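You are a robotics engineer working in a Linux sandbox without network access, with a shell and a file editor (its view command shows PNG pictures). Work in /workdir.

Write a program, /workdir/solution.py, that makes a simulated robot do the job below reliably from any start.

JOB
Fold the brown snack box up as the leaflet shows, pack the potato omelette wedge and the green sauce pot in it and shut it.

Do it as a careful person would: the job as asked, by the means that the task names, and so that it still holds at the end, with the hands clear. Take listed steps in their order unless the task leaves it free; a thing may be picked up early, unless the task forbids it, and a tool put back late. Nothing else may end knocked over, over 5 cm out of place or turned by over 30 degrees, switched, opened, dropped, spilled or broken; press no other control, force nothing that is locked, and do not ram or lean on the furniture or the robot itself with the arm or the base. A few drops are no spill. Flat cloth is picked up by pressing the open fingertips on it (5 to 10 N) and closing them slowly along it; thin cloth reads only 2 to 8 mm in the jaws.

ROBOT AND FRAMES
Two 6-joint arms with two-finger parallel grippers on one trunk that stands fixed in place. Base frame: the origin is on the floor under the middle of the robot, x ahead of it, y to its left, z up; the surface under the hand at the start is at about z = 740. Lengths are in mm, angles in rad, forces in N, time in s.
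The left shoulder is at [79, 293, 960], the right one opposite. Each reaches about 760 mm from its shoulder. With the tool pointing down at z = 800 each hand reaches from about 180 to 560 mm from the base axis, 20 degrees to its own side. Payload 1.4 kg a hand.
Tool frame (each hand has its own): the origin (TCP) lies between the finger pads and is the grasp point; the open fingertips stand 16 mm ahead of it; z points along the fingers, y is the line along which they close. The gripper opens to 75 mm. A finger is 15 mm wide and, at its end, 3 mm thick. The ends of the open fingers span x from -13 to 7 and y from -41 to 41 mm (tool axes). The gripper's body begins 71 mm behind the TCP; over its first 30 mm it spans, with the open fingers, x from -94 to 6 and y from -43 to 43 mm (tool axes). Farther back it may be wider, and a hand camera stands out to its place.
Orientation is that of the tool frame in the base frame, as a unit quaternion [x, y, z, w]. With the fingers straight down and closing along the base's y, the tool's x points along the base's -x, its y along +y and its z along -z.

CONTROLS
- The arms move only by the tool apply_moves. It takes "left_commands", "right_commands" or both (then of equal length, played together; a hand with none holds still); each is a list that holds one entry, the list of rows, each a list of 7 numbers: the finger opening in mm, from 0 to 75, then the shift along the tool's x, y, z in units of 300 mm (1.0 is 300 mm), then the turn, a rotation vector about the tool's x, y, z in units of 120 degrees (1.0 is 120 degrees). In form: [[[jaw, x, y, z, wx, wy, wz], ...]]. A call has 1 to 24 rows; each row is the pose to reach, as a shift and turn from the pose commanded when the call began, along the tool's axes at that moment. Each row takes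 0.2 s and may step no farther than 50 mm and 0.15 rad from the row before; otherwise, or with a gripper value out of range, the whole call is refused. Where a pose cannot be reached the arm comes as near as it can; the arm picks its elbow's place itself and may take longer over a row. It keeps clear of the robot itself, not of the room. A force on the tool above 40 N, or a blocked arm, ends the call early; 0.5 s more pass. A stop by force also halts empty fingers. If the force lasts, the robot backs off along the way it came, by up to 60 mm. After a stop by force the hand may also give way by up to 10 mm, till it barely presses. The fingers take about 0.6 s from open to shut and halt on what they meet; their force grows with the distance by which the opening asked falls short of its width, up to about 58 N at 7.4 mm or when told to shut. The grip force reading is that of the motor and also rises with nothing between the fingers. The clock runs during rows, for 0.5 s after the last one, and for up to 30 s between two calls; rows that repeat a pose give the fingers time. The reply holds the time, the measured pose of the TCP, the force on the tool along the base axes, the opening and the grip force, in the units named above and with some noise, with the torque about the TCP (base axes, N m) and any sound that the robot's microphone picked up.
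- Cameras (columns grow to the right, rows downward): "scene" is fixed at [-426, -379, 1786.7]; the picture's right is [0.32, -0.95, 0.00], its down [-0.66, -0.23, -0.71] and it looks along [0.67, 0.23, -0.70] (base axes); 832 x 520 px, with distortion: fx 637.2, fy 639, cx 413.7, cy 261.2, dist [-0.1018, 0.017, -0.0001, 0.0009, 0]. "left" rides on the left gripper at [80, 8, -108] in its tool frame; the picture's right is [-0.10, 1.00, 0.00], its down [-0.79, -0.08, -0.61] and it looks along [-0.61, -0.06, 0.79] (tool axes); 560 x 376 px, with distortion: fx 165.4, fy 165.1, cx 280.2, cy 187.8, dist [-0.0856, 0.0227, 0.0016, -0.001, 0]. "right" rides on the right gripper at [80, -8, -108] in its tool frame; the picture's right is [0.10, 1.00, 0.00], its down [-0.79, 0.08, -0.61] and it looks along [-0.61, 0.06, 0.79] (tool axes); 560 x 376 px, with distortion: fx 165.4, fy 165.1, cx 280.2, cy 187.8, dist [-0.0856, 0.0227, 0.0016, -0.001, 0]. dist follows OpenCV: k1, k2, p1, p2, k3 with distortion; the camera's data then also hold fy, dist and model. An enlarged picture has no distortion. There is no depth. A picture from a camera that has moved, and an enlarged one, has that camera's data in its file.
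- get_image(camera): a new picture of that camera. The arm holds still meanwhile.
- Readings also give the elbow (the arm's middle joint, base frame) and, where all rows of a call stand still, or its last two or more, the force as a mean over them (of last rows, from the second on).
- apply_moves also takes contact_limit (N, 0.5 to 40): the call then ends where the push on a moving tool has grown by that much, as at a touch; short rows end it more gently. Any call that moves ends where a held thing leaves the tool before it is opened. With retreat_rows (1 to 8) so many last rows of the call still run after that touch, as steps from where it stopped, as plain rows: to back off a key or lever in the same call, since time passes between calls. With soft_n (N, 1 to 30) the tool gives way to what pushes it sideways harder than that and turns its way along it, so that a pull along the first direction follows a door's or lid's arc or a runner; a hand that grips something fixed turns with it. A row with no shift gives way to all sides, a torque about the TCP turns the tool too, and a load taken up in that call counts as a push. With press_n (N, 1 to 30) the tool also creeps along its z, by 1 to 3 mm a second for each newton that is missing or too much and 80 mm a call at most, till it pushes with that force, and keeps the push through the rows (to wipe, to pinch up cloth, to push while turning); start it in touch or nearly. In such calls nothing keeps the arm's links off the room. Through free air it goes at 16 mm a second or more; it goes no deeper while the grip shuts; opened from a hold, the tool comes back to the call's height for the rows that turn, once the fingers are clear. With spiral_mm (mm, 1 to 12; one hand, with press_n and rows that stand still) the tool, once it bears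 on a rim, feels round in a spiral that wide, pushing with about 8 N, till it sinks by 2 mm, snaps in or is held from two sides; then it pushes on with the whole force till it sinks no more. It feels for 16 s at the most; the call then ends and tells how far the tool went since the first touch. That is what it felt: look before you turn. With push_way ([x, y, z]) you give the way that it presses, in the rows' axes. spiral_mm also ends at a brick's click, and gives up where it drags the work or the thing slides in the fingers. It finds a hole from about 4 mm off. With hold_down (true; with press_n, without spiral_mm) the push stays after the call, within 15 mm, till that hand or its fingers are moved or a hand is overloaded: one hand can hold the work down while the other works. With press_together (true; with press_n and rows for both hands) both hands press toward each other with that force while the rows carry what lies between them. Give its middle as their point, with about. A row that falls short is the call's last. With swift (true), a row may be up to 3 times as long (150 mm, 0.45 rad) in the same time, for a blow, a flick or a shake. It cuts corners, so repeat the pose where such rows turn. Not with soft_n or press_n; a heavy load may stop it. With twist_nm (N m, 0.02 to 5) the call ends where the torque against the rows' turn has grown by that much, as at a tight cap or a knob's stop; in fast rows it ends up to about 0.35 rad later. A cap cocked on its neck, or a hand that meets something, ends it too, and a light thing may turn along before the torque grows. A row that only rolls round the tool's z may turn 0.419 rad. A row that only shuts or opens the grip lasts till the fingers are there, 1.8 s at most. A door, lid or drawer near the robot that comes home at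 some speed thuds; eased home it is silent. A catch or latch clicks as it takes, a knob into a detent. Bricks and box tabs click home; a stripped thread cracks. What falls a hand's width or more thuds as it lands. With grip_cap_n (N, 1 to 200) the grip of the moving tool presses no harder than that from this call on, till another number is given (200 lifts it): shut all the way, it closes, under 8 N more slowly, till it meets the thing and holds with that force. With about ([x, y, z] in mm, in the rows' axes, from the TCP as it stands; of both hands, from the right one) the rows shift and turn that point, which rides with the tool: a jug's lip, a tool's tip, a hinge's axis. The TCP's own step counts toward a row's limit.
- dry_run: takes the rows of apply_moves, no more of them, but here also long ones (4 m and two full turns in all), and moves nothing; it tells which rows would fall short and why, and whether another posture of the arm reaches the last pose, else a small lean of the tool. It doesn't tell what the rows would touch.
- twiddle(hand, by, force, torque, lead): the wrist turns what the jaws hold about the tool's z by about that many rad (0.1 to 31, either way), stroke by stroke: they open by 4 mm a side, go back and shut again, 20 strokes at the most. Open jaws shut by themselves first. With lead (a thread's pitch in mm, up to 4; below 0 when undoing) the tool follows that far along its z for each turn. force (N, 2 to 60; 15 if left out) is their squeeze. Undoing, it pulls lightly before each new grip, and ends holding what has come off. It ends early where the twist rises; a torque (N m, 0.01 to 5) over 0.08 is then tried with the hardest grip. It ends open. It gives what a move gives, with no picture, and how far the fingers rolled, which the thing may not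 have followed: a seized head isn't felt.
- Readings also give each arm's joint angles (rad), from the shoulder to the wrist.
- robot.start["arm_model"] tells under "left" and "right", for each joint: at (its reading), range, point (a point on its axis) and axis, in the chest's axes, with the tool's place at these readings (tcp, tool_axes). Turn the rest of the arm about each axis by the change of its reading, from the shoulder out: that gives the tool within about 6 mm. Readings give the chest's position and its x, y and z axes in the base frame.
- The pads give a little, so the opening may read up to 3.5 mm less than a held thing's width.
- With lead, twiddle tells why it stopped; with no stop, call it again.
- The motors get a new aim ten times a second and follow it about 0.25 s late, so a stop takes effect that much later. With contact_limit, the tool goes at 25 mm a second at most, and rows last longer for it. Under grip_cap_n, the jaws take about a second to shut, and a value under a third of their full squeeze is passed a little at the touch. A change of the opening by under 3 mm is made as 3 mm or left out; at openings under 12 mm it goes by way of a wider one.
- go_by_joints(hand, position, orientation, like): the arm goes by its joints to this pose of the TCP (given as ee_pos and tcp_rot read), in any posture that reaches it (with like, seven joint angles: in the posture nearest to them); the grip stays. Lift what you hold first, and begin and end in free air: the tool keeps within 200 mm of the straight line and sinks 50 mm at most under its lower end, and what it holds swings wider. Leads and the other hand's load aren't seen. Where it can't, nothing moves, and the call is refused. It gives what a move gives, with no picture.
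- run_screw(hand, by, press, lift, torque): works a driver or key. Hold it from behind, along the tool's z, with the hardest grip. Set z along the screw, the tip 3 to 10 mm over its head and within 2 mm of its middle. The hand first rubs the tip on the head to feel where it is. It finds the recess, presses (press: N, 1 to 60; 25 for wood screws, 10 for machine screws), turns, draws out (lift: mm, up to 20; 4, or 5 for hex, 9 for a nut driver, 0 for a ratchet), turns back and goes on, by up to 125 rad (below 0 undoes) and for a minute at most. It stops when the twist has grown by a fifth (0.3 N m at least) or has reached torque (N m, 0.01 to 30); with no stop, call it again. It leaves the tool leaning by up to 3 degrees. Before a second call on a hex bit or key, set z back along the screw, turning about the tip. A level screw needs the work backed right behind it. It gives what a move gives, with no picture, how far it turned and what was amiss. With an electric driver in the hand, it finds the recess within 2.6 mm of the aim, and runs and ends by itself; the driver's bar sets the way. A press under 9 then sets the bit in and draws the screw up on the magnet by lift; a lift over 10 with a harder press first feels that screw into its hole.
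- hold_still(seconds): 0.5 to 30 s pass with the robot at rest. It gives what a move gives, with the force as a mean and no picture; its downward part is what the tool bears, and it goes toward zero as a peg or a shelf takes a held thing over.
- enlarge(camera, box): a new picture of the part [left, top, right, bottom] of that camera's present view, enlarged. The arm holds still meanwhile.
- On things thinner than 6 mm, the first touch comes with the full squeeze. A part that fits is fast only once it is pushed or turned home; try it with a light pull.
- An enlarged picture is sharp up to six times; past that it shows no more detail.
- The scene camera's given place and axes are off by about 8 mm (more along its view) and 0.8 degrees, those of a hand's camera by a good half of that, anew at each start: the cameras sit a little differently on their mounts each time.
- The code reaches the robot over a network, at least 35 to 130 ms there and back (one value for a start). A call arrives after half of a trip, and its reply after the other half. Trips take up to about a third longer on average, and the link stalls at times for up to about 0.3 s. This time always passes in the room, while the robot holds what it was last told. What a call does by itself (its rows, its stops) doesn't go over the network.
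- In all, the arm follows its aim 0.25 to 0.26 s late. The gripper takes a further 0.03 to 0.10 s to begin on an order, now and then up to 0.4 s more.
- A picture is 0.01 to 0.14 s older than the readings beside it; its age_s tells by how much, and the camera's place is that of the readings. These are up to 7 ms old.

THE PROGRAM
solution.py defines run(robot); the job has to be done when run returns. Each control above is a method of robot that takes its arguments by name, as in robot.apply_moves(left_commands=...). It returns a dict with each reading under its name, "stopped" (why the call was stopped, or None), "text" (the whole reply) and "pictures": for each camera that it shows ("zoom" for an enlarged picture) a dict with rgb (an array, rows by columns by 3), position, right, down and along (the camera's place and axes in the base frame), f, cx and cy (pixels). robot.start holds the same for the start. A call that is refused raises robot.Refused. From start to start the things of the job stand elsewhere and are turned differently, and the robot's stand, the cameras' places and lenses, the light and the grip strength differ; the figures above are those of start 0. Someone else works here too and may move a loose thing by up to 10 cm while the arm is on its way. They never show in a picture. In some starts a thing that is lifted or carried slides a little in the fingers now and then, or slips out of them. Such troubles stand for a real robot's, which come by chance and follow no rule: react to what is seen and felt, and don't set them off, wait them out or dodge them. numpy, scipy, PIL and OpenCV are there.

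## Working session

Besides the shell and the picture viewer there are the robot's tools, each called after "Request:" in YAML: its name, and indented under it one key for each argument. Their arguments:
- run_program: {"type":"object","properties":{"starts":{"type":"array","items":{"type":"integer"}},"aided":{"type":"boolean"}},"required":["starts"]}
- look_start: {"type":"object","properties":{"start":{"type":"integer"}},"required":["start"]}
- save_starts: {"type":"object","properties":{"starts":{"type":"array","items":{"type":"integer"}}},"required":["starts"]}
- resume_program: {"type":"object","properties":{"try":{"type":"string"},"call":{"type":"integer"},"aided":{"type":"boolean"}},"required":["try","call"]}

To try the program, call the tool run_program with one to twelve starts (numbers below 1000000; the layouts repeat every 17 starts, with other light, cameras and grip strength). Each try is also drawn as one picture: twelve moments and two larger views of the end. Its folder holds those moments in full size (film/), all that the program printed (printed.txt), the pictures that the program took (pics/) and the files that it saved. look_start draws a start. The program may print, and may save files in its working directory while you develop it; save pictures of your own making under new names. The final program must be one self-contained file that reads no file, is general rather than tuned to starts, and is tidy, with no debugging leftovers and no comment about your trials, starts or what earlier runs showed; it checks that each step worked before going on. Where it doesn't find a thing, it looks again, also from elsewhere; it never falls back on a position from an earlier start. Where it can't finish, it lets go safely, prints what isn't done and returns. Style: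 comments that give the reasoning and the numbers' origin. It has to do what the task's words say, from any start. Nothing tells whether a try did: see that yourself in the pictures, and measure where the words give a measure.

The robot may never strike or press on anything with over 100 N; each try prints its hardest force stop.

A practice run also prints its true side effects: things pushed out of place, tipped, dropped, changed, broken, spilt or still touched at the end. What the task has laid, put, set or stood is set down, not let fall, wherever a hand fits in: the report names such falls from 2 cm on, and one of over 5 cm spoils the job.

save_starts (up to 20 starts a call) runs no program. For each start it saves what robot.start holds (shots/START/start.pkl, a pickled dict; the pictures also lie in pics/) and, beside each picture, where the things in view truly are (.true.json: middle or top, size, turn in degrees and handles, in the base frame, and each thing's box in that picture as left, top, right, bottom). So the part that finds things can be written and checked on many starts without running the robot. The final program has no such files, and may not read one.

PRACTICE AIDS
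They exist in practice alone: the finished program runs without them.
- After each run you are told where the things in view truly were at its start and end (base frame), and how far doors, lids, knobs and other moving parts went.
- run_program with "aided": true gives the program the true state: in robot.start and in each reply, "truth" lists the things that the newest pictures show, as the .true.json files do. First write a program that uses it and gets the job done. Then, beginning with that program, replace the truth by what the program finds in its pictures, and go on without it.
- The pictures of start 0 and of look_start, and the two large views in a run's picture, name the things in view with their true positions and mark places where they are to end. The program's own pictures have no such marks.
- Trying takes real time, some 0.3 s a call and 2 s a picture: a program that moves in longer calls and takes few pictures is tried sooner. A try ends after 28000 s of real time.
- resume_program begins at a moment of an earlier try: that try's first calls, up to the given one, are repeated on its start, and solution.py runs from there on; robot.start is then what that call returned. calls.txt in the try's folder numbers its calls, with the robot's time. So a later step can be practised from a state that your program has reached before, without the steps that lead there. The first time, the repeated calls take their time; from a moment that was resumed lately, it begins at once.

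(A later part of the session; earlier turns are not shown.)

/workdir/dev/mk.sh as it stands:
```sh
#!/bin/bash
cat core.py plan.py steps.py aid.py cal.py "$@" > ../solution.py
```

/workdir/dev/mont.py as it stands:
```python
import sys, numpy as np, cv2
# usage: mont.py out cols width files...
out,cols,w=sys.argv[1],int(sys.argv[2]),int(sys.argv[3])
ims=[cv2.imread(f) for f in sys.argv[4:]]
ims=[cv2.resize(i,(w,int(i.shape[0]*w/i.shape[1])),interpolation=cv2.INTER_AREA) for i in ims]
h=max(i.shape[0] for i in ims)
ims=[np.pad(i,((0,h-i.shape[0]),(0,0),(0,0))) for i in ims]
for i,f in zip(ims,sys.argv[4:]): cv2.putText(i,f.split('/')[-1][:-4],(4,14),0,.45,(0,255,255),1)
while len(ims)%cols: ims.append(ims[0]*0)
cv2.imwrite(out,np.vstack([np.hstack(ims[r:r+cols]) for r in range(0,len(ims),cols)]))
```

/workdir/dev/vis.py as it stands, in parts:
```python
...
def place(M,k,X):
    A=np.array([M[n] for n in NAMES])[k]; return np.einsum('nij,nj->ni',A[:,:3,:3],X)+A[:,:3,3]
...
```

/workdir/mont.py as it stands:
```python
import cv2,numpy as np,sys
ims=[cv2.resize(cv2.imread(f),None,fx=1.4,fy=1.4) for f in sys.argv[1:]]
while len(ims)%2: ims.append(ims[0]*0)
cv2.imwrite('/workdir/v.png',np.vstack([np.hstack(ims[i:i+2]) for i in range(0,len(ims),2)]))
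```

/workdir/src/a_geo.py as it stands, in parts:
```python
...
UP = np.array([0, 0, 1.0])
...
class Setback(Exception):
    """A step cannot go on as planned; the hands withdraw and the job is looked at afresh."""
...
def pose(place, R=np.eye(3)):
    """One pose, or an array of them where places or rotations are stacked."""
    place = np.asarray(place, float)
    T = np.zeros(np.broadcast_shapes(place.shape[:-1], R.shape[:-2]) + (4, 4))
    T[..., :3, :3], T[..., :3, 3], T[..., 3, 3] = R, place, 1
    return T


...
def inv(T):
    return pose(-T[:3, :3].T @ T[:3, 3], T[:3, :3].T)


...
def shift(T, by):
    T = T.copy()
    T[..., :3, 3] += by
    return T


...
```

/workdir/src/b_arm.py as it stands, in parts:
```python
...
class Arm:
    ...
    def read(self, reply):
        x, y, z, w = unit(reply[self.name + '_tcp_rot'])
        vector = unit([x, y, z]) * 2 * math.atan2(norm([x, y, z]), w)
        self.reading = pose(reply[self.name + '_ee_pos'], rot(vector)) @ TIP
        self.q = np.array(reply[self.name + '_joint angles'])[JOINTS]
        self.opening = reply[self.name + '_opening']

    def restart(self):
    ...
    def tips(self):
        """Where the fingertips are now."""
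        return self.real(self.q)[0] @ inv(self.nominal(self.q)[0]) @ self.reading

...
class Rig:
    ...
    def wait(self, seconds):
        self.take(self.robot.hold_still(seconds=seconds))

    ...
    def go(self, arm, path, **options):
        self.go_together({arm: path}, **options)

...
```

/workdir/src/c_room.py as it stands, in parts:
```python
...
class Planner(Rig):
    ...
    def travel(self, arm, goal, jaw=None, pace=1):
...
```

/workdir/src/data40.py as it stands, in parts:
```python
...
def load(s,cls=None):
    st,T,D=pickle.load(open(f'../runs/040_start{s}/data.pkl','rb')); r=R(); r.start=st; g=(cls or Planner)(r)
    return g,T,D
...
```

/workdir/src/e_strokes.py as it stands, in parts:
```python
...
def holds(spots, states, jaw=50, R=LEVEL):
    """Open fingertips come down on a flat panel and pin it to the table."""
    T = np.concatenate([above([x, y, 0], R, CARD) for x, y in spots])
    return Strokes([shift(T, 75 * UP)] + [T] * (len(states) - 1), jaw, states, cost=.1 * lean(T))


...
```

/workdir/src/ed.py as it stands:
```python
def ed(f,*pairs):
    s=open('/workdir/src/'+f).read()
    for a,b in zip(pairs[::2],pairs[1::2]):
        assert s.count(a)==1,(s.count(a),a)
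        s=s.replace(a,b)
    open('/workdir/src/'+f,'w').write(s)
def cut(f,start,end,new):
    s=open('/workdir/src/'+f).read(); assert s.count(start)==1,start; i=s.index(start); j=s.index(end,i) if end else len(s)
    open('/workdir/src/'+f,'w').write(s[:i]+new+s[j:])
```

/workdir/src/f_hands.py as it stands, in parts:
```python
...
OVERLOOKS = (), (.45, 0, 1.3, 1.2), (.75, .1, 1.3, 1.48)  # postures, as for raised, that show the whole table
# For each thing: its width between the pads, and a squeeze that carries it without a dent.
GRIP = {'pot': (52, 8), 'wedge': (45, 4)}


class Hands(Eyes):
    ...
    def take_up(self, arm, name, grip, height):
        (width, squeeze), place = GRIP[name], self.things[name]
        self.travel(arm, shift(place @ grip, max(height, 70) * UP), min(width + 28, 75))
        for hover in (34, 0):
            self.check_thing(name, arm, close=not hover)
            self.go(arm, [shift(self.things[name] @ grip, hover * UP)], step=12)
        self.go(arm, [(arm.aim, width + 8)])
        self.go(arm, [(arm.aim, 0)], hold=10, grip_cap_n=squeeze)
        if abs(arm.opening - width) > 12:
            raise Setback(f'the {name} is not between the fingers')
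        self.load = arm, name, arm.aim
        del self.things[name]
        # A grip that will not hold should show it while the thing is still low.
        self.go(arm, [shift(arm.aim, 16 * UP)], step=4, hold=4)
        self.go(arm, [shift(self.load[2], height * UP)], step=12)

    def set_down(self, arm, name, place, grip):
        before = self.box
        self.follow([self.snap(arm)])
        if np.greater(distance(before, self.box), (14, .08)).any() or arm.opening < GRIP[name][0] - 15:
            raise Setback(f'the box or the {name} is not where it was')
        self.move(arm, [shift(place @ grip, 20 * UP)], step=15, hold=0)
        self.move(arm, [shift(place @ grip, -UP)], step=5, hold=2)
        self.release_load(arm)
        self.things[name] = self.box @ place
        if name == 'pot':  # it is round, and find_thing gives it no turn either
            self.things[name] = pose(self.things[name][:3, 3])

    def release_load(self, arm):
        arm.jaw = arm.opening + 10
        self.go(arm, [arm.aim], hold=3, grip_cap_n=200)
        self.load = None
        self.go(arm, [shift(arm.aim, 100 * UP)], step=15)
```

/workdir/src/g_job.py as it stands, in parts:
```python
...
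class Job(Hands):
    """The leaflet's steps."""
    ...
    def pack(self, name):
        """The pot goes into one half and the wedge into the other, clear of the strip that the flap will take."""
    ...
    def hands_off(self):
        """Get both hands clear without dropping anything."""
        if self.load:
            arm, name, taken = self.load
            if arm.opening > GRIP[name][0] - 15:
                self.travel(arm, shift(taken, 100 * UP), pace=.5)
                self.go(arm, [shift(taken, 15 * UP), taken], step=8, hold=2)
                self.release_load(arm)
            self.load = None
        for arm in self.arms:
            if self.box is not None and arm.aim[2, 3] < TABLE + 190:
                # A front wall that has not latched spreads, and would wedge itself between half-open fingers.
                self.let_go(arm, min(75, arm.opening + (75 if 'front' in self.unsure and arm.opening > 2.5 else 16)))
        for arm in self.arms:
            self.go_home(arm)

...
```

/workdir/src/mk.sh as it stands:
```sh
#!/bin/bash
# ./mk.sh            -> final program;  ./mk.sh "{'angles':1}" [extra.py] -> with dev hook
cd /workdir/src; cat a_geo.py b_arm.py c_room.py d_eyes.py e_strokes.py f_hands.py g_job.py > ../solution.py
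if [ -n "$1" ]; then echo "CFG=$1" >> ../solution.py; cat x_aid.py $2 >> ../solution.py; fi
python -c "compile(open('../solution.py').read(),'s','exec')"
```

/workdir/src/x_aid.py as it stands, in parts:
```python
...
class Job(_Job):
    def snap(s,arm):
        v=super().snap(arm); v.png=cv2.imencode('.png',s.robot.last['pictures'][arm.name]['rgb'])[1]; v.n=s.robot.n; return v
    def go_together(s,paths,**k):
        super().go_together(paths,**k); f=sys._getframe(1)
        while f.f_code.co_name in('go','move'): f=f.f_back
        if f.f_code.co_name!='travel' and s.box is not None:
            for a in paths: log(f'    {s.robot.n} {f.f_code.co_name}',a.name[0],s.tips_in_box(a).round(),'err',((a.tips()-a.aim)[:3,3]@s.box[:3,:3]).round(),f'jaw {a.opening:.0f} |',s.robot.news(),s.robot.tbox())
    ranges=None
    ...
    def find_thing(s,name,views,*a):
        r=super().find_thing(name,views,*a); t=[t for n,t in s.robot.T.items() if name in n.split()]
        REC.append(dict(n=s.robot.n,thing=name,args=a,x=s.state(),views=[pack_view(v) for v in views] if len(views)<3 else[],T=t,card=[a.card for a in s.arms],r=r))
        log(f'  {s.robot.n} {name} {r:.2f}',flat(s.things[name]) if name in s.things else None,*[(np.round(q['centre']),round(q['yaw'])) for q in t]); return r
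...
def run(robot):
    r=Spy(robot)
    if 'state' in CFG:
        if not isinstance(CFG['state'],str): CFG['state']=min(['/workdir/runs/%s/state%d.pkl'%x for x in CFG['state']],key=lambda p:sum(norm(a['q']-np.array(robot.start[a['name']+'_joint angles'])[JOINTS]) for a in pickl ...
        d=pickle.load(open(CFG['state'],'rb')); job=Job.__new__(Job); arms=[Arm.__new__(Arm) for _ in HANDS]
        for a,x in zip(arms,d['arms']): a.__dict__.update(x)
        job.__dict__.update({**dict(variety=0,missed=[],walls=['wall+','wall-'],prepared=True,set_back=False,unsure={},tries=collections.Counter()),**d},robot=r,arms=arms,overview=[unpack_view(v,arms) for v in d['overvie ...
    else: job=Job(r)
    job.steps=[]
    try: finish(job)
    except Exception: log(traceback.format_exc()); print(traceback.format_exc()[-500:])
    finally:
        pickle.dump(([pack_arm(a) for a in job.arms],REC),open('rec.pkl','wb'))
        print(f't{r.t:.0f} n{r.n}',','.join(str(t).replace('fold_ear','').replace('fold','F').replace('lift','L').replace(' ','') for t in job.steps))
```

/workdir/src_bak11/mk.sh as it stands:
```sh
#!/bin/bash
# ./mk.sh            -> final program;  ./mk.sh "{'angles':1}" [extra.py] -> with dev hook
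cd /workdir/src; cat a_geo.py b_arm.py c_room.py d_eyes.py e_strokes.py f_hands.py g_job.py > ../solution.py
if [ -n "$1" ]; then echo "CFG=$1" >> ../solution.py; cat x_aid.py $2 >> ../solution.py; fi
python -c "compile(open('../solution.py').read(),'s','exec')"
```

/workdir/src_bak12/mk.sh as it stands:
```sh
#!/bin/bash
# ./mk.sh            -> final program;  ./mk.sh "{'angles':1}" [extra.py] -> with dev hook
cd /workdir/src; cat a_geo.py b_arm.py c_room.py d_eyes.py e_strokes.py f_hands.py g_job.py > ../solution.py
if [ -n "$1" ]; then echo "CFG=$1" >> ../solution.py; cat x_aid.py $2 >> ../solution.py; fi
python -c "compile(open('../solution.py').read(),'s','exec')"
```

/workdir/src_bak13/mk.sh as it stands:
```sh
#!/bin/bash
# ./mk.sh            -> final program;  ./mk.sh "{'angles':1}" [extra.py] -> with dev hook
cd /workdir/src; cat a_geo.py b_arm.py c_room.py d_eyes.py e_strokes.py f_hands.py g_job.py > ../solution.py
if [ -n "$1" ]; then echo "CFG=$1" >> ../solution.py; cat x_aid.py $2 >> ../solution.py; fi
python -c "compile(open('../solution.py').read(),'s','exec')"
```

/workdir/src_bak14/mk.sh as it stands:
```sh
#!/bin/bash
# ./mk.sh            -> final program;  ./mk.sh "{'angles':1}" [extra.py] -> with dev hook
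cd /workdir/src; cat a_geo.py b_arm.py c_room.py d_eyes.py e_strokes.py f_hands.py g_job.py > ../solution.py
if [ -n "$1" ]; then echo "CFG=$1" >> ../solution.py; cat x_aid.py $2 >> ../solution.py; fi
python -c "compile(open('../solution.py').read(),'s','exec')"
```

```bash
cd /workdir; for r in 062_start20 062_start38 062_start19 062_start24; do echo $r; grep -n -A14 'wedge 0\.[6-9]' runs/$r/log.txt | grep -E 'take_up|set_down|release|!' | sed 's/  */ /g; s/\. / /g' | cut -c1-110 | awk '!s[$0]++' | tail -12; done; cat src/x_fix.py; cat src/x_pinch.py | head -12
```

```text
062_start20
325- 520 take_up l [179 307 7.] err [-2 -0 -1.] jaw 31 | [365 -54 -19 t0]
326- ! 521 stopped in row 6 (left hand): the held thing left the tool; the commanded pose is now the measured 
334- 543 take_up l [171 308 42.] err [-2 1 0.] jaw 62 | [365 -54 -19 t0]
336- 545 take_up l [172 310 7.] err [-1 1 -1.] jaw 62 | [365 -54 -19 t0]
337- 546 take_up l [172 310 7.] err [-1 2 -1.] jaw 42 | [365 -54 -19 t0]
338- 547 take_up l [172 310 6.] err [-0 2 -2.] jaw 27 | [365 -54 -19 t0]
339- 548 take_up l [167 310 15.] err [-6 1 -9.] jaw 27 | [365 -54 -19 t0]
340- 549 take_up l [169 311 100.] err [-3 2 -8.] jaw 27 | [365 -54 -19 t0]
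342- 552 set_down l [ 36 -23 28.] err [-4 1 -2.] jaw 27 | [365 -54 -19 t0]
343- 553 set_down l [ 36 -23 6.] err [-4 1 -2.] jaw 27 | [365 -54 -19 t0]
344- 554 release_load l [ 37 -24 7.] err [-2 1 -2.] jaw 37 | [365 -54 -19 t0]
345- 555 release_load l [ 40 -23 107.] err [ 1 1 -1.] jaw 37 | [365 -54 -19 t0]
062_start38
291- 443 take_up l [ 58 247 41.] err [-2 -0 0.] jaw 62 | [377 -58 -19 t0]
293- 445 take_up l [ 58 248 6.] err [-2 -0 -1.] jaw 62 | [377 -58 -19 t0]
294- 446 take_up l [ 57 248 4.] err [-3 -0 -2.] jaw 42 | [377 -58 -19 t0]
295- 447 take_up l [ 57 247 4.] err [-3 -1 -2.] jaw 36 | [377 -58 -19 t0]
296- ! 448 stopped in row 6 (left hand): the held thing left the tool; the commanded pose is now the measured 
304- 470 take_up l [ 56 237 40.] err [-2 -2 -0.] jaw 62 | [377 -58 -19 t0]
306- 472 take_up l [ 54 237 6.] err [-2 -2 -1.] jaw 62 | [377 -58 -19 t0]
307- 473 take_up l [ 54 237 6.] err [-2 -2 -1.] jaw 42 | [377 -58 -19 t0]
308- 474 take_up l [ 54 237 5.] err [-2 -2 -2.] jaw 35 | [377 -58 -19 t0]
309- 475 take_up l [ 54 237 19.] err [-2 -2 -4.] jaw 35 | [377 -58 -19 t0]
310- 476 take_up l [ 54 239 102.] err [-2 0 -5.] jaw 35 | [377 -58 -19 t0]
312- ! 480 stopped in row 4 (left hand): the held thing left the tool; the commanded pose is now the measured 
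062_start19
254- 376 take_up l [-64 253 16.] err [-5 -2 -9.] jaw 36 | [494 -120 -31 t0]
255- ! 377 stopped in row 8 (left hand): the held thing left the tool; the commanded pose is now the measured 
263- 399 take_up l [-65 264 43.] err [-1 0 1.] jaw 62 | [494 -120 -31 t0]
265- 401 take_up l [-67 266 9.] err [-1 0 1.] jaw 62 | [494 -120 -31 t0]
266- 402 take_up l [-67 266 9.] err [-1 0 1.] jaw 42 | [494 -120 -31 t0]
267- 403 take_up l [-66 266 9.] err [-1 0 1.] jaw 36 | [494 -120 -31 t0]
268- 404 take_up l [-69 265 18.] err [-3 -1 -6.] jaw 36 | [494 -120 -31 t0]
269- 405 take_up l [-68 265 102.] err [-3 -0 -6.] jaw 36 | [494 -120 -31 t0]
271- 408 set_down l [ 47 -21 25.] err [-4 -1 -4.] jaw 36 | [494 -120 -31 t0]
272- 409 set_down l [ 50 -19 10.] err [-1 1 2.] jaw 36 | [496 -119 -31 t0]
273- 410 release_load l [ 52 -19 11.] err [1 1 2.] jaw 46 | [500 -117 -31 t0]
274- 411 release_load l [ 54 -19 108.] err [ 2 1 -1.] jaw 46 | [500 -117 -31 t0]
062_start24
288- 424 take_up l [-12 273 19.] err [-1 -0 -4.] jaw 31 | [407 -59 -19 t0]
289- ! 425 stopped in row 8 (left hand): the held thing left the tool; the commanded pose is now the measured 
297- 447 take_up l [-42 244 40.] err [-1 -2 -0.] jaw 62 | [407 -59 -19 t0]
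299- 449 take_up l [-45 248 7.] err [-2 1 1.] jaw 62 | [407 -59 -19 t0]
300- 450 take_up l [-46 248 6.] err [-3 1 -1.] jaw 42 | [407 -59 -19 t0]
301- 451 take_up l [-45 248 6.] err [-2 1 -1.] jaw 30 | [407 -59 -19 t0]
302- 452 take_up l [-45 248 20.] err [-2 1 -3.] jaw 30 | [407 -59 -19 t0]
303- 453 take_up l [-46 247 103.] err [-3 0 -3.] jaw 30 | [407 -59 -19 t0]
305- 456 set_down l [32 -3 27.] err [-4 0 -1.] jaw 30 | [407 -59 -19 t0]
306- 457 set_down l [33 -2 7.] err [-2 1 -1.] jaw 30 | [407 -59 -19 t0]
307- 458 release_load l [34 -2 6.] err [-1 1 -1.] jaw 40 | [407 -59 -19 t0]
308- 459 release_load l [ 36 -2 104.] err [ 0 1 -3.] jaw 40 | [407 -59 -19 t0]
_fin=finish
def finish(s):
    s.expect(top=31,inner=76); s.tries['fold_front',]=5; _fin(s)
def pinch_test(s,name,tilt=2.3,cap=7,F=(17,12),top=30,piv=0,hold=4,ks=None,gap=0):
    r=s.robot; plan=s.best_plan(s.box,[(pinches(name,s.angles,2.3),)]); arm,(path,),(out,hinge)=plan.arm,plan.paths,crease_frame(name)[0].T[:2,:3]
    s.go_home(s.other(arm)); ang=lambda:r.A[name]+(r.A['top'] if name=='inner' else 0); a0=ang()
    T=shift(about(path[1][:3,3],hinge*rad(tilt-2.3))@path[1],out*gap); s.press(arm,[path[0],T],75,F[0]); C=inv(crease_frame(name)[0]); W=crease_frame(name)[1]
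    def st(tag):
        X=C@inv(s.box)@arm.tips(); d=X[:3,1]*np.sign(X[0,1]); b=r.T['box']['centre']; i,o=X[:3,3]-d*arm.opening/2,X[:3,3]+d*arm.opening/2
        return f"{tag} hand {math.degrees(math.asin(d[2])):.1f} ang {ang():.1f} jaw {arm.opening:.1f} G {r.last[arm.name+'_gripper_force']:.1f} in {i[0]:.1f},{i[2]:.1f} out {o[0]-W:.1f},{o[2]:.1f} box {(np.array(b)-b0)@s.box[:3,:3]@out:.0f}"
    b0=np.array(r.T['box']['centre']); L=[st('dn')]
    arm.jaw=44; s.move(arm,[(T,44,-F[0]*UP)],hold=hold,grip_cap_n=cap); width=arm.opening; L.append(st('sq')); peak=0
    T=shift(T,out*(out@(s.tips_in_box(arm)-T[:3,3])))
    for k in ks or range(3,top+1,3):
        s.move(arm,[(about(T[:3,3]-out*(width/2-piv),-hinge*rad(j))@T,44,-UP*np.interp(j,[8,25],F)) for j in(k-2,k-1,k)],hold=0); L.append(st(f'k{k}')); peak=max(peak,ang())
```

```bash
cd /workdir/src; cat > x_wedge.py <<'E'
class Halt(Exception): pass
def wt(s,arm):
    s.snap(arm); t=s.robot.T['potato omelette wedge']; return f"{t['centre']} {t['yaw']} t{t['tilt']} {t['size']}"
def cycle(s,arm,name,grip,cap=4,dx=0,zoom=None):
    (width,_),place=GRIP[name],s.things[name]
    s.travel(arm,shift(place@grip,100*UP),min(width+28,75))
    for hover in (34,0):
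        s.find_thing(name,[s.snap(arm)],place[:3,3],120)
        s.go(arm,[shift(s.things[name]@pose([dx,0,0])@grip,hover*UP)],step=12)
    a=wt(s,arm)
    s.go(arm,[(arm.aim,width+8)]); b=wt(s,arm)
    s.go(arm,[(arm.aim,0)],hold=10,grip_cap_n=cap); G=s.robot.last[arm.name+'_gripper_force']; c=wt(s,arm)
    print(f'dx{dx} cap{cap} jaw {arm.opening:.1f} G {G}',(inv(s.things[name])@arm.tips())[:3,3],'\n  ',a,'\n  ',b,'\n  ',c)
    if zoom: cv2.imwrite(zoom,s.robot.enlarge(camera=arm.name,box=[190,130,370,290])['pictures']['zoom']['rgb'][...,::-1])
    s.go(arm,[(arm.aim,72)],hold=3,grip_cap_n=200); s.go(arm,[shift(arm.aim,60*UP)])
def take_up(s,arm,name,grip,height):
    for k,kw in enumerate(CFG['cycles']): cycle(s,arm,name,grip,zoom=f'z{k}.png',**kw)
    raise Halt
Job.take_up=take_up
def finish(s):
    with contextlib.suppress(Halt): s.pack('wedge')
E
./mk.sh "{'state':'/workdir/runs/067_start77/state415.pkl','cycles':[{}]*5}" x_wedge.py
```

```text
(no output)
```

Request:
resume_program:
  try: "067_start77"
  call: 415
  aided: true

```text
start 77: the program ran to its end; ended at 1046 s after 65 calls; force stops 0; side effects: sb tortilla broken; picture: runs/069_start77/film.png
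truly, at the start (base frame, mm): brown snack box middle [354.0, -129.0, 741.0], turned 170.0 degrees; potato omelette wedge middle [604.0, 15.0, 752.0], turned -131.0 degrees; brown snack box inside top [354.0, -130.0, 742.0], turned 170.0 degrees; green sauce pot middle [493.0, 136.0, 752.0], turned -4.0 degrees; brown snack box back wall middle [339.0, -221.0, 741.0], turned to -0.0 degrees (shut 90.0, open 0.0); brown snack box left side wall middle [465.0, -148.0, 741.0], turned to -0.0 degrees (shut 90.0, open 0.0); brown snack box right side wall middle [244.0, -110.0, 741.0], turned to -0.0 degrees (shut 90.0, open 0.0); brown snack box lid middle [324.0, -309.0, 741.0], turned to -0.0 degrees (shut 90.0, open 0.0); brown snack box front wall middle [370.0, -37.0, 741.0], turned to -0.0 degrees (shut 90.0, open 0.0); brown snack box left ear middle [479.0, -60.0, 741.0], turned to -0.0 degrees (shut 90.0, open 0.0); brown snack box wall top middle [376.0, -4.0, 741.0], turned to -0.0 degrees (shut 90.0, open 0.0); leaflet middle [588.0, -264.0, 873.0], turned -125.0 degrees; brown snack box right ear middle [259.0, -23.0, 741.0], turned to -0.0 degrees (shut 90.0, open 0.0); brown snack box inner wall middle [381.0, 28.0, 741.0], turned to -0.0 degrees (shut 90.0, open 0.0); brown snack box lid flap middle [310.0, -393.0, 741.0], turned to 0.0 degrees (shut 90.0, open 0.0)
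truly, at the end (base frame, mm): brown snack box middle [289.0, 4.0, 741.0], turned 172.0 degrees; potato omelette wedge middle [549.0, 34.0, 752.0], turned -145.0 degrees; green sauce pot middle [252.0, 1.0, 754.0], turned -132.0 degrees; brown snack box left side wall middle [369.0, -8.0, 772.0], turned to 89.7 degrees (shut 90.0, open 0.0); brown snack box wall top middle [297.0, 63.0, 803.0], turned to 83.2 degrees (shut 90.0, open 0.0); brown snack box inner wall middle [297.0, 60.0, 773.0], turned to 96.1 degrees (shut 90.0, open 0.0); brown snack box front wall middle [298.0, 65.0, 772.0], turned to 89.6 degrees (shut 90.0, open 0.0); brown snack box back wall middle [280.0, -57.0, 772.0], turned to 91.1 degrees (shut 90.0, open 0.0); brown snack box lid flap middle [276.0, -85.0, 915.0], turned to 99.9 degrees (shut 90.0, open 0.0); brown snack box lid middle [276.0, -83.0, 855.0], turned to -28.4 degrees (shut 90.0, open 0.0); leaflet middle [588.0, -264.0, 873.0], turned -125.0 degrees; brown snack box right ear middle [246.0, 70.0, 772.0], turned to 89.7 degrees (shut 90.0, open 0.0); brown snack box right side wall middle [208.0, 15.0, 772.0], turned to 89.7 degrees (shut 90.0, open 0.0)
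truly, parts that move: brown snack box back wall turns from 90 (shut) to 0 (open) degrees: -0 at the start, -0 to 91.1 on the way, 91.1 at the end; brown snack box left side wall turns from 90 (shut) to 0 (open) degrees: -0 at the start, -0 to 89.7 on the way, 89.7 at the end; brown snack box right side wall turns from 90 (shut) to 0 (open) degrees: -0 at the start, -0 to 89.7 on the way, 89.7 at the end; brown snack box lid turns from 90 (shut) to 0 (open) degrees: -0 at the start, -28.4 to -0 on the way, -28.4 at the end; brown snack box front wall turns from 90 (shut) to 0 (open) degrees: -0 at the start, -0 to 89.6 on the way, 89.6 at the end; brown snack box left ear turns from 90 (shut) to 0 (open) degrees: -0 at the start, -0 to -0 on the way, -0 at the end; brown snack box wall top turns from 90 (shut) to 0 (open) degrees: -0 at the start, -0 to 83.2 on the way, 83.2 at the end; brown snack box right ear turns from 90 (shut) to 0 (open) degrees: -0 at the start, -0 to 89.7 on the way, 89.7 at the end
dx0 cap4 jaw 46.2 G 2.6 [9.2 5.  6.1] 
   [548.0, 47.0, 752.0] -132.0 t0 [75.0, 49.0, 24.0] 
   [548.0, 47.0, 752.0] -132.0 t0 [75.0, 49.0, 24.0] 
   [549.0, 46.0, 752.0] -132.0 t0 [75.0, 49.0, 24.0]
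dx0 cap4 jaw 39.0 G 6.1 [9.  5.6 5.3] 
   [549.0, 46.0, 752.0] -132.0 t0 [75.0, 49.0, 24.0] 
   [549.0, 46.0, 752.0] -132.0 t0 [75.0, 49.0, 24.0] 
   [549.0, 43.0, 752.0] -137.0 t0 [75.0, 49.0, 24.0]
dx0 cap4 jaw 39.2 G 6.7 [10.4  4.6  4.8] 
   [549.0, 43.0, 752.0] -137.0 t0 [75.0, 49.0, 24.0] 
   [549.0, 43.0, 752.0] -137.0 t0 [75.0, 49.0, 24.0] 
   [549.0, 41.0, 752.0] -137.0 t0 [75.0, 49.0, 24.0]
dx0 cap4 jaw 38.6 G 5.6 [7.6 5.1 4.6] 
   [549.0, 41.0, 752.0] -137.0 t0 [75.0, 49.0, 24.0] 
   [549.0, 41.0, 752.0] -137.0 t0 [75.0, 49.0, 24.0] 
   [548.0, 39.0, 752.0] -146.0 t0 [75.0, 49.0, 24.0]
dx0 cap4 jaw 40.2 G 3.7 [9.5 7.5 7.9] 
   [548.0, 39.0, 752.0] -145.0 t0 [75.0, 49.0, 24.0] 
   [548.0, 39.0, 752.0] -146.0 t0 [75.0, 49.0, 24.0] 
   [549.0, 34.0, 752.0] -145.0 t0 [75.0, 49.0, 24.0]
t1046 n480
```

```bash
cd /workdir; python mont.py v.png 3 520 runs/069_start77/z{0,1,2,3,4}.png
```

```text
[ WARN:0@0.045] global loadsave.cpp:275 findDecoder imread_('3'): can't open/read file: check file path/integrity
Traceback (most recent call last):
  File "/workdir/mont.py", line 2, in <module>
    ims=[cv2.resize(cv2.imread(f),None,fx=1.4,fy=1.4) for f in sys.argv[1:]]
         ~~~~~~~~~~^^^^^^^^^^^^^^^^^^^^^^^^^^^^^^^^^^
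cv2.error: OpenCV(4.12.0) /io/opencv/modules/imgproc/src/resize.cpp:4208: error: (-215:Assertion failed) !ssize.empty() in function 'resize'
```

View /workdir/v.png

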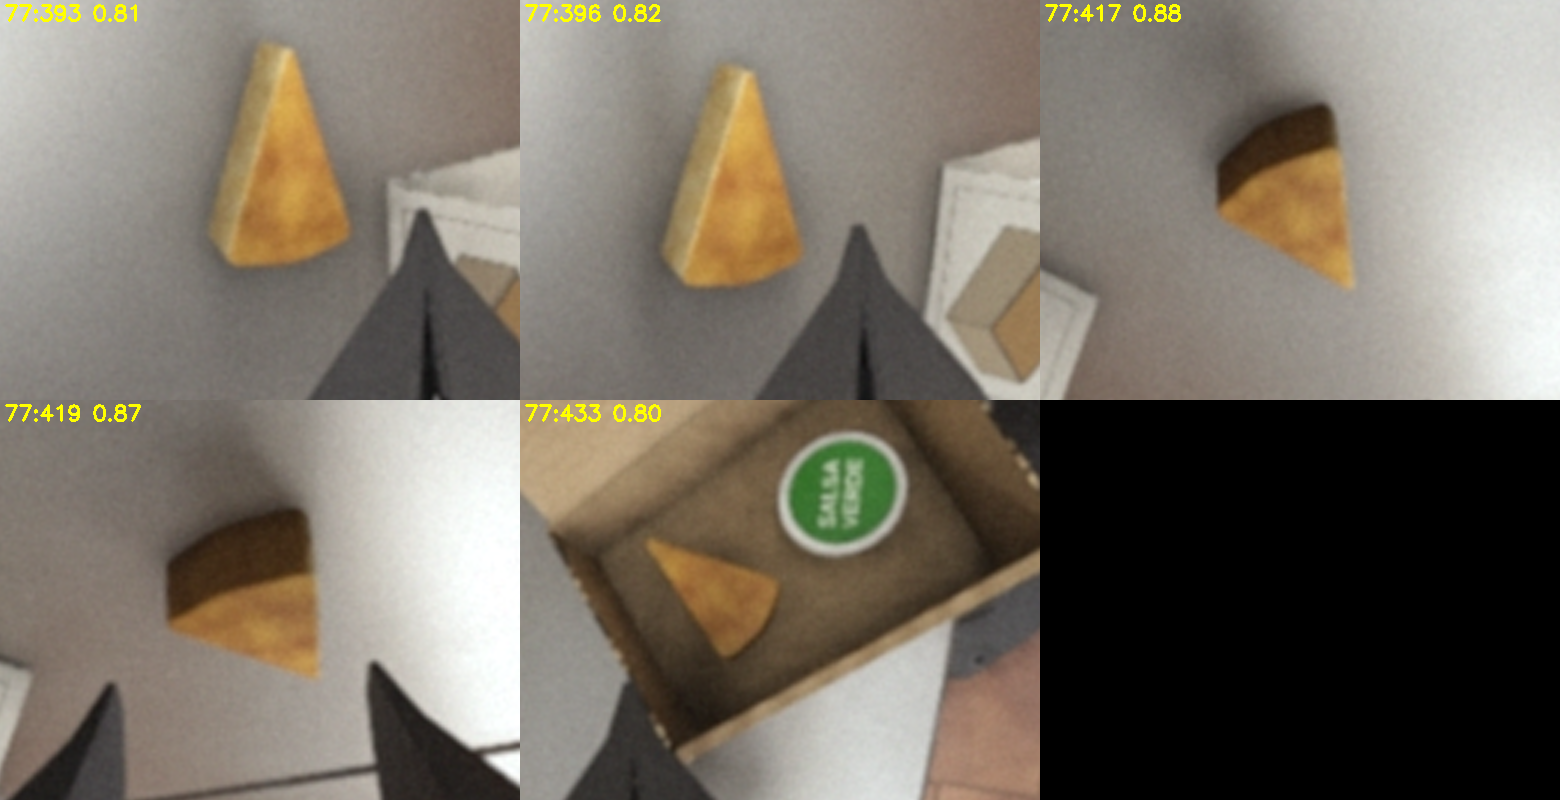

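```bash
cd /workdir; cat > m2.py <<'E'
# python m2.py cols width files... -> /workdir/v.png
import sys,cv2,numpy as np
c,w=int(sys.argv[1]),int(sys.argv[2]); ims=[cv2.imread(f) for f in sys.argv[3:]]; h=int(w*ims[0].shape[0]/ims[0].shape[1]); ims=[cv2.resize(i,(w,h),interpolation=cv2.INTER_AREA) for i in ims]
while len(ims)%c: ims.append(ims[0]*0)
cv2.imwrite('/workdir/v.png',np.vstack([np.hstack(ims[i:i+c]) for i in range(0,len(ims),c)]))
E
python m2.py 2 560 runs/069_start77/z{0,1,2,3}.png
```

```text
(no output)
```

View /workdir/v.png

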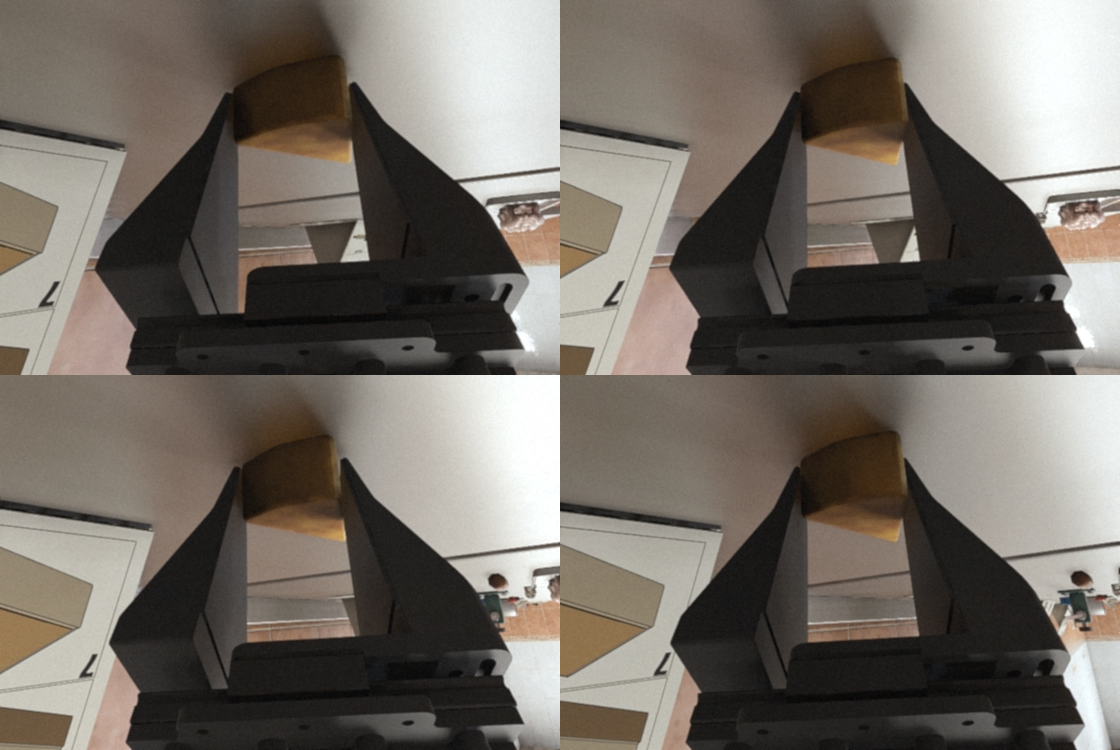

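```bash
cd /workdir/src; cat > x_wedge.py <<'E'
class Halt(Exception): pass
def wt(s,arm):
    s.snap(arm); t=s.robot.T['potato omelette wedge']; return f"z{t['centre'][2]:.0f} y{t['yaw']:.0f} t{t['tilt']}"
def cycle(s,arm,name,grip,cap=4,to=0,pre=8,hold=10):
    (width,_),place=GRIP[name],s.things[name]; G=lambda:f"{arm.opening:.1f}/{s.robot.last[arm.name+'_gripper_force']}"
    s.travel(arm,shift(place@grip,60*UP),min(width+28,75))
    s.find_thing(name,[s.snap(arm)],place[:3,3],120); T=s.things[name]@grip
    s.go(arm,[T],step=12)
    s.go(arm,[(arm.aim,width+pre)]); L=[G()]; t=s.robot.t
    s.go(arm,[(arm.aim,to)],hold=hold,grip_cap_n=cap); L+=[G(),f'{s.robot.t-t:.1f}s']
    s.wait(1); L+=[G()]; s.load=arm,name,T
    try:
        s.go(arm,[shift(T,24*UP)],step=4,hold=2); L+=[G()]
        s.go(arm,[shift(T,[20,0,24]),shift(T,[0,20,24]),shift(T,24*UP)],step=25,hold=2); L+=[G(),wt(s,arm)]
        s.go(arm,[T],step=5,hold=2)
    except Setback as e: L+=['SLIP']
    s.load=None
    print(f'cap{cap} to{to} pre{pre}',*L)
    s.go(arm,[(arm.aim,72)],hold=3,grip_cap_n=200); s.go(arm,[shift(arm.aim,60*UP)])
def take_up(s,arm,name,grip,height):
    for k,kw in enumerate(CFG['cycles']): cycle(s,arm,name,grip,**kw)
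    raise Halt
Job.take_up=take_up
def finish(s):
    with contextlib.suppress(Halt): s.pack('wedge')
E
./mk.sh "{'state':'/workdir/runs/067_start77/state415.pkl','cycles':[dict(cap=2)]*5+[dict(cap=2.5)]*5+[dict(cap=3)]*6}" x_wedge.py
```

```text
(no output)
```

Request:
resume_program:
  try: "067_start77"
  call: 415
  aided: true

```text
start 77: the program ran to its end; ended at 1272 s after 192 calls; force stops 0; side effects: sb tortilla broken; picture: runs/070_start77/film.png
truly, at the start (base frame, mm): brown snack box middle [354.0, -129.0, 741.0], turned 170.0 degrees; potato omelette wedge middle [604.0, 15.0, 752.0], turned -131.0 degrees; brown snack box inside top [354.0, -130.0, 742.0], turned 170.0 degrees; green sauce pot middle [493.0, 136.0, 752.0], turned -4.0 degrees; brown snack box back wall middle [339.0, -221.0, 741.0], turned to -0.0 degrees (shut 90.0, open 0.0); brown snack box left side wall middle [465.0, -148.0, 741.0], turned to -0.0 degrees (shut 90.0, open 0.0); brown snack box right side wall middle [244.0, -110.0, 741.0], turned to -0.0 degrees (shut 90.0, open 0.0); brown snack box lid middle [324.0, -309.0, 741.0], turned to -0.0 degrees (shut 90.0, open 0.0); brown snack box front wall middle [370.0, -37.0, 741.0], turned to -0.0 degrees (shut 90.0, open 0.0); brown snack box left ear middle [479.0, -60.0, 741.0], turned to -0.0 degrees (shut 90.0, open 0.0); brown snack box wall top middle [376.0, -4.0, 741.0], turned to -0.0 degrees (shut 90.0, open 0.0); leaflet middle [588.0, -264.0, 873.0], turned -125.0 degrees; brown snack box right ear middle [259.0, -23.0, 741.0], turned to -0.0 degrees (shut 90.0, open 0.0); brown snack box inner wall middle [381.0, 28.0, 741.0], turned to -0.0 degrees (shut 90.0, open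 0.0); brown snack box lid flap middle [310.0, -393.0, 741.0], turned to 0.0 degrees (shut 90.0, open 0.0)
truly, at the end (base frame, mm): brown snack box middle [285.0, 5.0, 741.0], turned 172.0 degrees; potato omelette wedge middle [525.0, 23.0, 752.0], turned -153.0 degrees; green sauce pot middle [249.0, 2.0, 754.0], turned -132.0 degrees; brown snack box left side wall middle [366.0, -6.0, 772.0], turned to 89.8 degrees (shut 90.0, open 0.0); brown snack box wall top middle [293.0, 64.0, 803.0], turned to 83.2 degrees (shut 90.0, open 0.0); brown snack box inner wall middle [293.0, 61.0, 773.0], turned to 96.1 degrees (shut 90.0, open 0.0); brown snack box front wall middle [294.0, 66.0, 772.0], turned to 89.6 degrees (shut 90.0, open 0.0); brown snack box back wall middle [277.0, -56.0, 772.0], turned to 91.0 degrees (shut 90.0, open 0.0); brown snack box lid middle [274.0, -82.0, 855.0], turned to -28.3 degrees (shut 90.0, open 0.0); brown snack box lid flap middle [273.0, -83.0, 915.0], turned to 99.9 degrees (shut 90.0, open 0.0); brown snack box right ear middle [242.0, 71.0, 772.0], turned to 89.7 degrees (shut 90.0, open 0.0); leaflet middle [588.0, -264.0, 873.0], turned -125.0 degrees; brown snack box right side wall middle [205.0, 16.0, 772.0], turned to 89.7 degrees (shut 90.0, open 0.0)
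truly, parts that move: brown snack box back wall turns from 90 (shut) to 0 (open) degrees: -0 at the start, -0 to 91.1 on the way, 91 at the end; brown snack box left side wall turns from 90 (shut) to 0 (open) degrees: -0 at the start, -0 to 89.8 on the way, 89.8 at the end; brown snack box right side wall turns from 90 (shut) to 0 (open) degrees: -0 at the start, -0 to 89.7 on the way, 89.7 at the end; brown snack box lid turns from 90 (shut) to 0 (open) degrees: -0 at the start, -28.4 to -0 on the way, -28.3 at the end; brown snack box front wall turns from 90 (shut) to 0 (open) degrees: -0 at the start, -0 to 89.6 on the way, 89.6 at the end; brown snack box left ear turns from 90 (shut) to 0 (open) degrees: -0 at the start, -0 to -0 on the way, -0 at the end; brown snack box wall top turns from 90 (shut) to 0 (open) degrees: -0 at the start, -0 to 83.2 on the way, 83.2 at the end; brown snack box right ear turns from 90 (shut) to 0 (open) degrees: -0 at the start, -0 to 89.7 on the way, 89.7 at the end
cap2 to0 pre8 52.6/0.0 46.2/2.4 3.1s 46.2/2.7 46.2/2.3 46.2/2.4 z779 y-132 t0
cap2 to0 pre8 53.1/0.1 46.6/1.7 3.2s 46.6/2.4 46.6/2.2 46.6/2.1 z780 y-133 t0
cap2 to0 pre8 53.4/0.1 46.7/1.8 3.1s 46.7/1.7 46.9/2.3 46.9/2.2 z782 y-132 t1
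cap2 to0 pre8 53.0/0.1 46.2/2.6 3.2s 46.2/2.5 46.2/2.2 46.2/2.5 z770 y-132 t1
cap2 to0 pre8 53.3/0.0 46.6/1.4 3.1s 46.6/2.3 46.6/0.9 46.6/1.8 z773 y-133 t0
cap2.5 to0 pre8 52.6/0.0 46.2/3.6 3.1s 46.2/4.2 46.2/3.2 46.2/3.3 z781 y-134 t1
cap2.5 to0 pre8 53.1/0.0 46.6/2.1 3.1s 46.6/2.4 46.6/1.8 46.6/2.4 z776 y-134 t1
cap2.5 to0 pre8 53.4/0.1 46.7/1.6 3.1s 46.7/2.7 46.7/2.0 46.7/1.7 z779 y-134 t1
cap2.5 to0 pre8 52.8/0.0 46.2/2.3 3.1s 46.2/2.6 46.2/2.3 46.2/2.2 z776 y-134 t0
cap2.5 to0 pre8 53.1/0.0 46.6/1.8 3.1s 46.6/2.0 46.6/1.9 46.6/1.7 z775 y-135 t0
cap3 to0 pre8 52.6/0.0 41.4/6.3 3.5s 41.4/6.5 41.4/6.8 41.4/6.9 z779 y-136 t1
cap3 to0 pre8 53.4/0.2 40.8/7.4 3.3s 40.8/6.6 40.8/7.1 40.8/6.6 z776 y-135 t0
cap3 to0 pre8 52.8/0.0 39.8/5.4 3.4s 39.8/5.7 39.8/5.0 39.8/5.3 z778 y-144 t0
cap3 to0 pre8 53.0/0.1 40.3/7.6 3.4s 40.3/7.1 39.8/3.8 39.8/4.5 z770 y-149 t1
cap3 to0 pre8 53.0/0.0 40.8/4.5 3.5s 40.8/4.6 40.8/4.7 40.8/4.8 z772 y-150 t1
cap3 to0 pre8 52.8/0.1 40.8/4.8 3.5s 40.8/4.4 40.8/4.5 40.8/4.4 z766 y-150 t0
t1272 n607
```

```bash
cd /workdir/src; ./mk.sh "{'state':'/workdir/runs/067_start77/state415.pkl','cycles':[dict(cap=4,to=44,hold=5)]*4+[dict(cap=200,to=44,hold=5)]*2+[dict(cap=4,to=43,hold=5)]*4+[dict(cap=4,to=42,hold=5)]*2}" x_wedge.py; grep -h -A3 'take_up' ../runs/06[237]_*/log.txt | grep -o 'take_up.*jaw 5[012] ' | grep -o 'jaw 5.' | sort | uniq -c; cat ../shots/*/pics/*.true.json 2>/dev/null | tr -d ' \n' | grep -o '"potatoomelettewedge"[^}]*"size":[^]]*' | grep -o 'size.*' | sort | uniq -c
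```

```text
     36 jaw 51
     81 jaw 52
     51 size":[75.0,49.0,24.0
```

Request:
resume_program:
  try: "067_start77"
  call: 415
  aided: true

```text
start 77: the program ran to its end; ended at 1187 s after 149 calls; force stops 0; side effects: sb tortilla broken; picture: runs/071_start77/film.png
truly, at the start (base frame, mm): brown snack box middle [354.0, -129.0, 741.0], turned 170.0 degrees; potato omelette wedge middle [604.0, 15.0, 752.0], turned -131.0 degrees; brown snack box inside top [354.0, -130.0, 742.0], turned 170.0 degrees; green sauce pot middle [493.0, 136.0, 752.0], turned -4.0 degrees; brown snack box back wall middle [339.0, -221.0, 741.0], turned to -0.0 degrees (shut 90.0, open 0.0); brown snack box left side wall middle [465.0, -148.0, 741.0], turned to -0.0 degrees (shut 90.0, open 0.0); brown snack box right side wall middle [244.0, -110.0, 741.0], turned to -0.0 degrees (shut 90.0, open 0.0); brown snack box lid middle [324.0, -309.0, 741.0], turned to -0.0 degrees (shut 90.0, open 0.0); brown snack box front wall middle [370.0, -37.0, 741.0], turned to -0.0 degrees (shut 90.0, open 0.0); brown snack box left ear middle [479.0, -60.0, 741.0], turned to -0.0 degrees (shut 90.0, open 0.0); brown snack box wall top middle [376.0, -4.0, 741.0], turned to -0.0 degrees (shut 90.0, open 0.0); leaflet middle [588.0, -264.0, 873.0], turned -125.0 degrees; brown snack box right ear middle [259.0, -23.0, 741.0], turned to -0.0 degrees (shut 90.0, open 0.0); brown snack box inner wall middle [381.0, 28.0, 741.0], turned to -0.0 degrees (shut 90.0, open 0.0); brown snack box lid flap middle [310.0, -393.0, 741.0], turned to 0.0 degrees (shut 90.0, open 0.0)
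truly, at the end (base frame, mm): brown snack box middle [289.0, 3.0, 741.0], turned 172.0 degrees; potato omelette wedge middle [546.0, 30.0, 752.0], turned -139.0 degrees; green sauce pot middle [252.0, 1.0, 754.0], turned -132.0 degrees; brown snack box left side wall middle [369.0, -8.0, 772.0], turned to 89.7 degrees (shut 90.0, open 0.0); brown snack box wall top middle [297.0, 63.0, 803.0], turned to 83.2 degrees (shut 90.0, open 0.0); brown snack box inner wall middle [297.0, 60.0, 773.0], turned to 96.1 degrees (shut 90.0, open 0.0); brown snack box front wall middle [298.0, 65.0, 772.0], turned to 89.6 degrees (shut 90.0, open 0.0); brown snack box back wall middle [280.0, -57.0, 772.0], turned to 91.1 degrees (shut 90.0, open 0.0); brown snack box lid middle [277.0, -83.0, 855.0], turned to -28.4 degrees (shut 90.0, open 0.0); brown snack box lid flap middle [276.0, -85.0, 915.0], turned to 99.9 degrees (shut 90.0, open 0.0); leaflet middle [588.0, -264.0, 873.0], turned -125.0 degrees; brown snack box right ear middle [246.0, 70.0, 772.0], turned to 89.7 degrees (shut 90.0, open 0.0); brown snack box right side wall middle [209.0, 15.0, 772.0], turned to 89.7 degrees (shut 90.0, open 0.0)
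truly, parts that move: brown snack box back wall turns from 90 (shut) to 0 (open) degrees: -0 at the start, -0 to 91.1 on the way, 91.1 at the end; brown snack box left side wall turns from 90 (shut) to 0 (open) degrees: -0 at the start, -0 to 89.7 on the way, 89.7 at the end; brown snack box right side wall turns from 90 (shut) to 0 (open) degrees: -0 at the start, -0 to 89.7 on the way, 89.7 at the end; brown snack box lid turns from 90 (shut) to 0 (open) degrees: -0 at the start, -28.4 to -0 on the way, -28.4 at the end; brown snack box front wall turns from 90 (shut) to 0 (open) degrees: -0 at the start, -0 to 89.6 on the way, 89.6 at the end; brown snack box left ear turns from 90 (shut) to 0 (open) degrees: -0 at the start, -0 to -0 on the way, -0 at the end; brown snack box wall top turns from 90 (shut) to 0 (open) degrees: -0 at the start, -0 to 83.2 on the way, 83.2 at the end; brown snack box right ear turns from 90 (shut) to 0 (open) degrees: -0 at the start, -0 to 89.7 on the way, 89.7 at the end
cap4 to44 pre8 52.6/0.0 44.5/8.5 1.9s 44.5/8.1 44.5/7.7 44.5/7.8 z782 y-133 t1
cap4 to44 pre8 53.4/0.0 44.2/8.3 2.7s 44.2/8.6 44.2/8.2 44.2/8.0 z779 y-133 t1
cap4 to44 pre8 53.1/0.0 43.4/9.0 3.4s 43.4/9.2 43.5/8.8 43.5/8.8 z778 y-133 t0
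cap4 to44 pre8 53.4/0.0 44.6/5.2 2.1s 44.6/5.4 44.6/4.7 44.6/5.2 z779 y-133 t1
cap200 to44 pre8 52.6/0.0 44.5/5.1 1.9s 44.5/4.3 44.5/5.2 44.5/4.7 z778 y-134 t1
cap200 to44 pre8 53.4/0.0 43.8/6.1 2.7s 43.8/6.4 43.8/6.1 43.8/6.3 z779 y-134 t0
cap4 to43 pre8 53.0/0.0 44.2/5.1 2.2s 44.2/4.9 44.2/5.1 44.2/4.8 z778 y-134 t1
cap4 to43 pre8 53.1/0.1 44.8/3.7 1.7s 44.8/4.1 44.8/3.8 44.8/3.9 z775 y-134 t0
cap4 to43 pre8 52.6/0.1 44.5/3.6 2.1s 44.5/3.9 44.5/4.2 44.5/4.1 z782 y-135 t1
cap4 to43 pre8 53.4/0.0 44.6/5.2 2.2s 44.6/4.9 44.6/4.7 44.6/5.2 z770 y-135 t1
cap4 to42 pre8 52.6/0.1 42.7/4.7 3.1s 42.7/4.3 SLIP
cap4 to42 pre8 53.3/0.0 42.2/4.2 2.4s 42.2/4.8 42.2/4.5 42.2/4.3 z777 y-138 t0
t1187 n564
```

```bash
cd /workdir/src
python - <<'E'
from ed import *
ed('b_arm.py',"""        self.opening = reply[self.name + '_opening']
""","""        self.opening, self.squeeze = reply[self.name + '_opening'], reply[self.name + '_gripper_force']
""")
ed('f_hands.py',"""# For each thing: its width between the pads, and a squeeze that carries it without a dent.
GRIP = {'pot': (52, 8), 'wedge': (45, 4)}
""","""# For each thing: its width between the pads, and the openings to try. The wedge answers with 3.5 N per mm and
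# dents at 7 N, while a grip that is capped by force overshoots by some millimetres; so it is felt for in small steps.
GRIP = {'pot': (52, [42]), 'wedge': (46, np.arange(46.5, 42, -.5))}
""",
"""        (width, squeeze), place = GRIP[name], self.things[name]
""","""        (width, openings), place = GRIP[name], self.things[name]
""",
"""        self.go(arm, [(arm.aim, width + 8)])
        self.go(arm, [(arm.aim, 0)], hold=10, grip_cap_n=squeeze)
        if abs(arm.opening - width) > 12:
            raise Setback(f'the {name} is not between the fingers')
""","""        for jaw in openings:
            self.go(arm, [(arm.aim, width + 7)], grip_cap_n=7.5)  # the fingers cannot step by less than 3 mm
            self.go(arm, [(arm.aim, jaw)], hold=6)
            if arm.squeeze > 2.4:
                break
        if not self.holds(arm, name):
            raise Setback(f'the {name} is not between the fingers')
""",
"""    def set_down(self""","""    def holds(self, arm, name):
        \"\"\"Empty fingers at rest read 0.2 N at most.\"\"\"
        return arm.squeeze > .6 and abs(arm.opening - GRIP[name][0]) < 8

    def set_down(self""",
"or arm.opening < GRIP[name][0] - 15:","or not self.holds(arm, name):")
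ed('g_job.py',"if arm.opening > GRIP[name][0] - 15:","if self.holds(arm, name):")
ed('x_aid.py',"f'jaw {a.opening:.0f} |'","f'jaw {a.opening:.1f}/{a.squeeze:.1f} |' if a.squeeze>.3 else f'jaw {a.opening:.0f} |'",
"for a,x in zip(arms,d['arms']): a.__dict__.update(x)\n        job","for a,x in zip(arms,d['arms']): a.__dict__.update({'squeeze':0,**x})\n        job")
E
cat > x_wedge.py <<'E'
class Halt(Exception): pass
_tu=Job.take_up
def take_up(s,arm,name,grip,height):
    for k in range(CFG['cycles']):
        n=s.robot.n; _tu(s,arm,name,grip,30); T=s.load[2]; L=[s.robot.n-n,arm.opening,arm.squeeze]
        s.go(arm,[shift(T,[20,0,30]),shift(T,[0,20,30]),shift(T,24*UP)],step=25,hold=2); s.snap(arm); t=s.robot.T['potato omelette wedge']; print(*L,arm.squeeze,t['centre'][2],t['tilt'])
        s.go(arm,[T],step=5,hold=2); s.release_load(arm); s.things[name]=T@inv(grip)
    raise Halt
Job.take_up=take_up
def finish(s):
    with contextlib.suppress(Halt): s.pack('wedge')
E
./mk.sh "{'state':'/workdir/runs/067_start77/state415.pkl','cycles':8}" x_wedge.py
```

```text
(no output)
```

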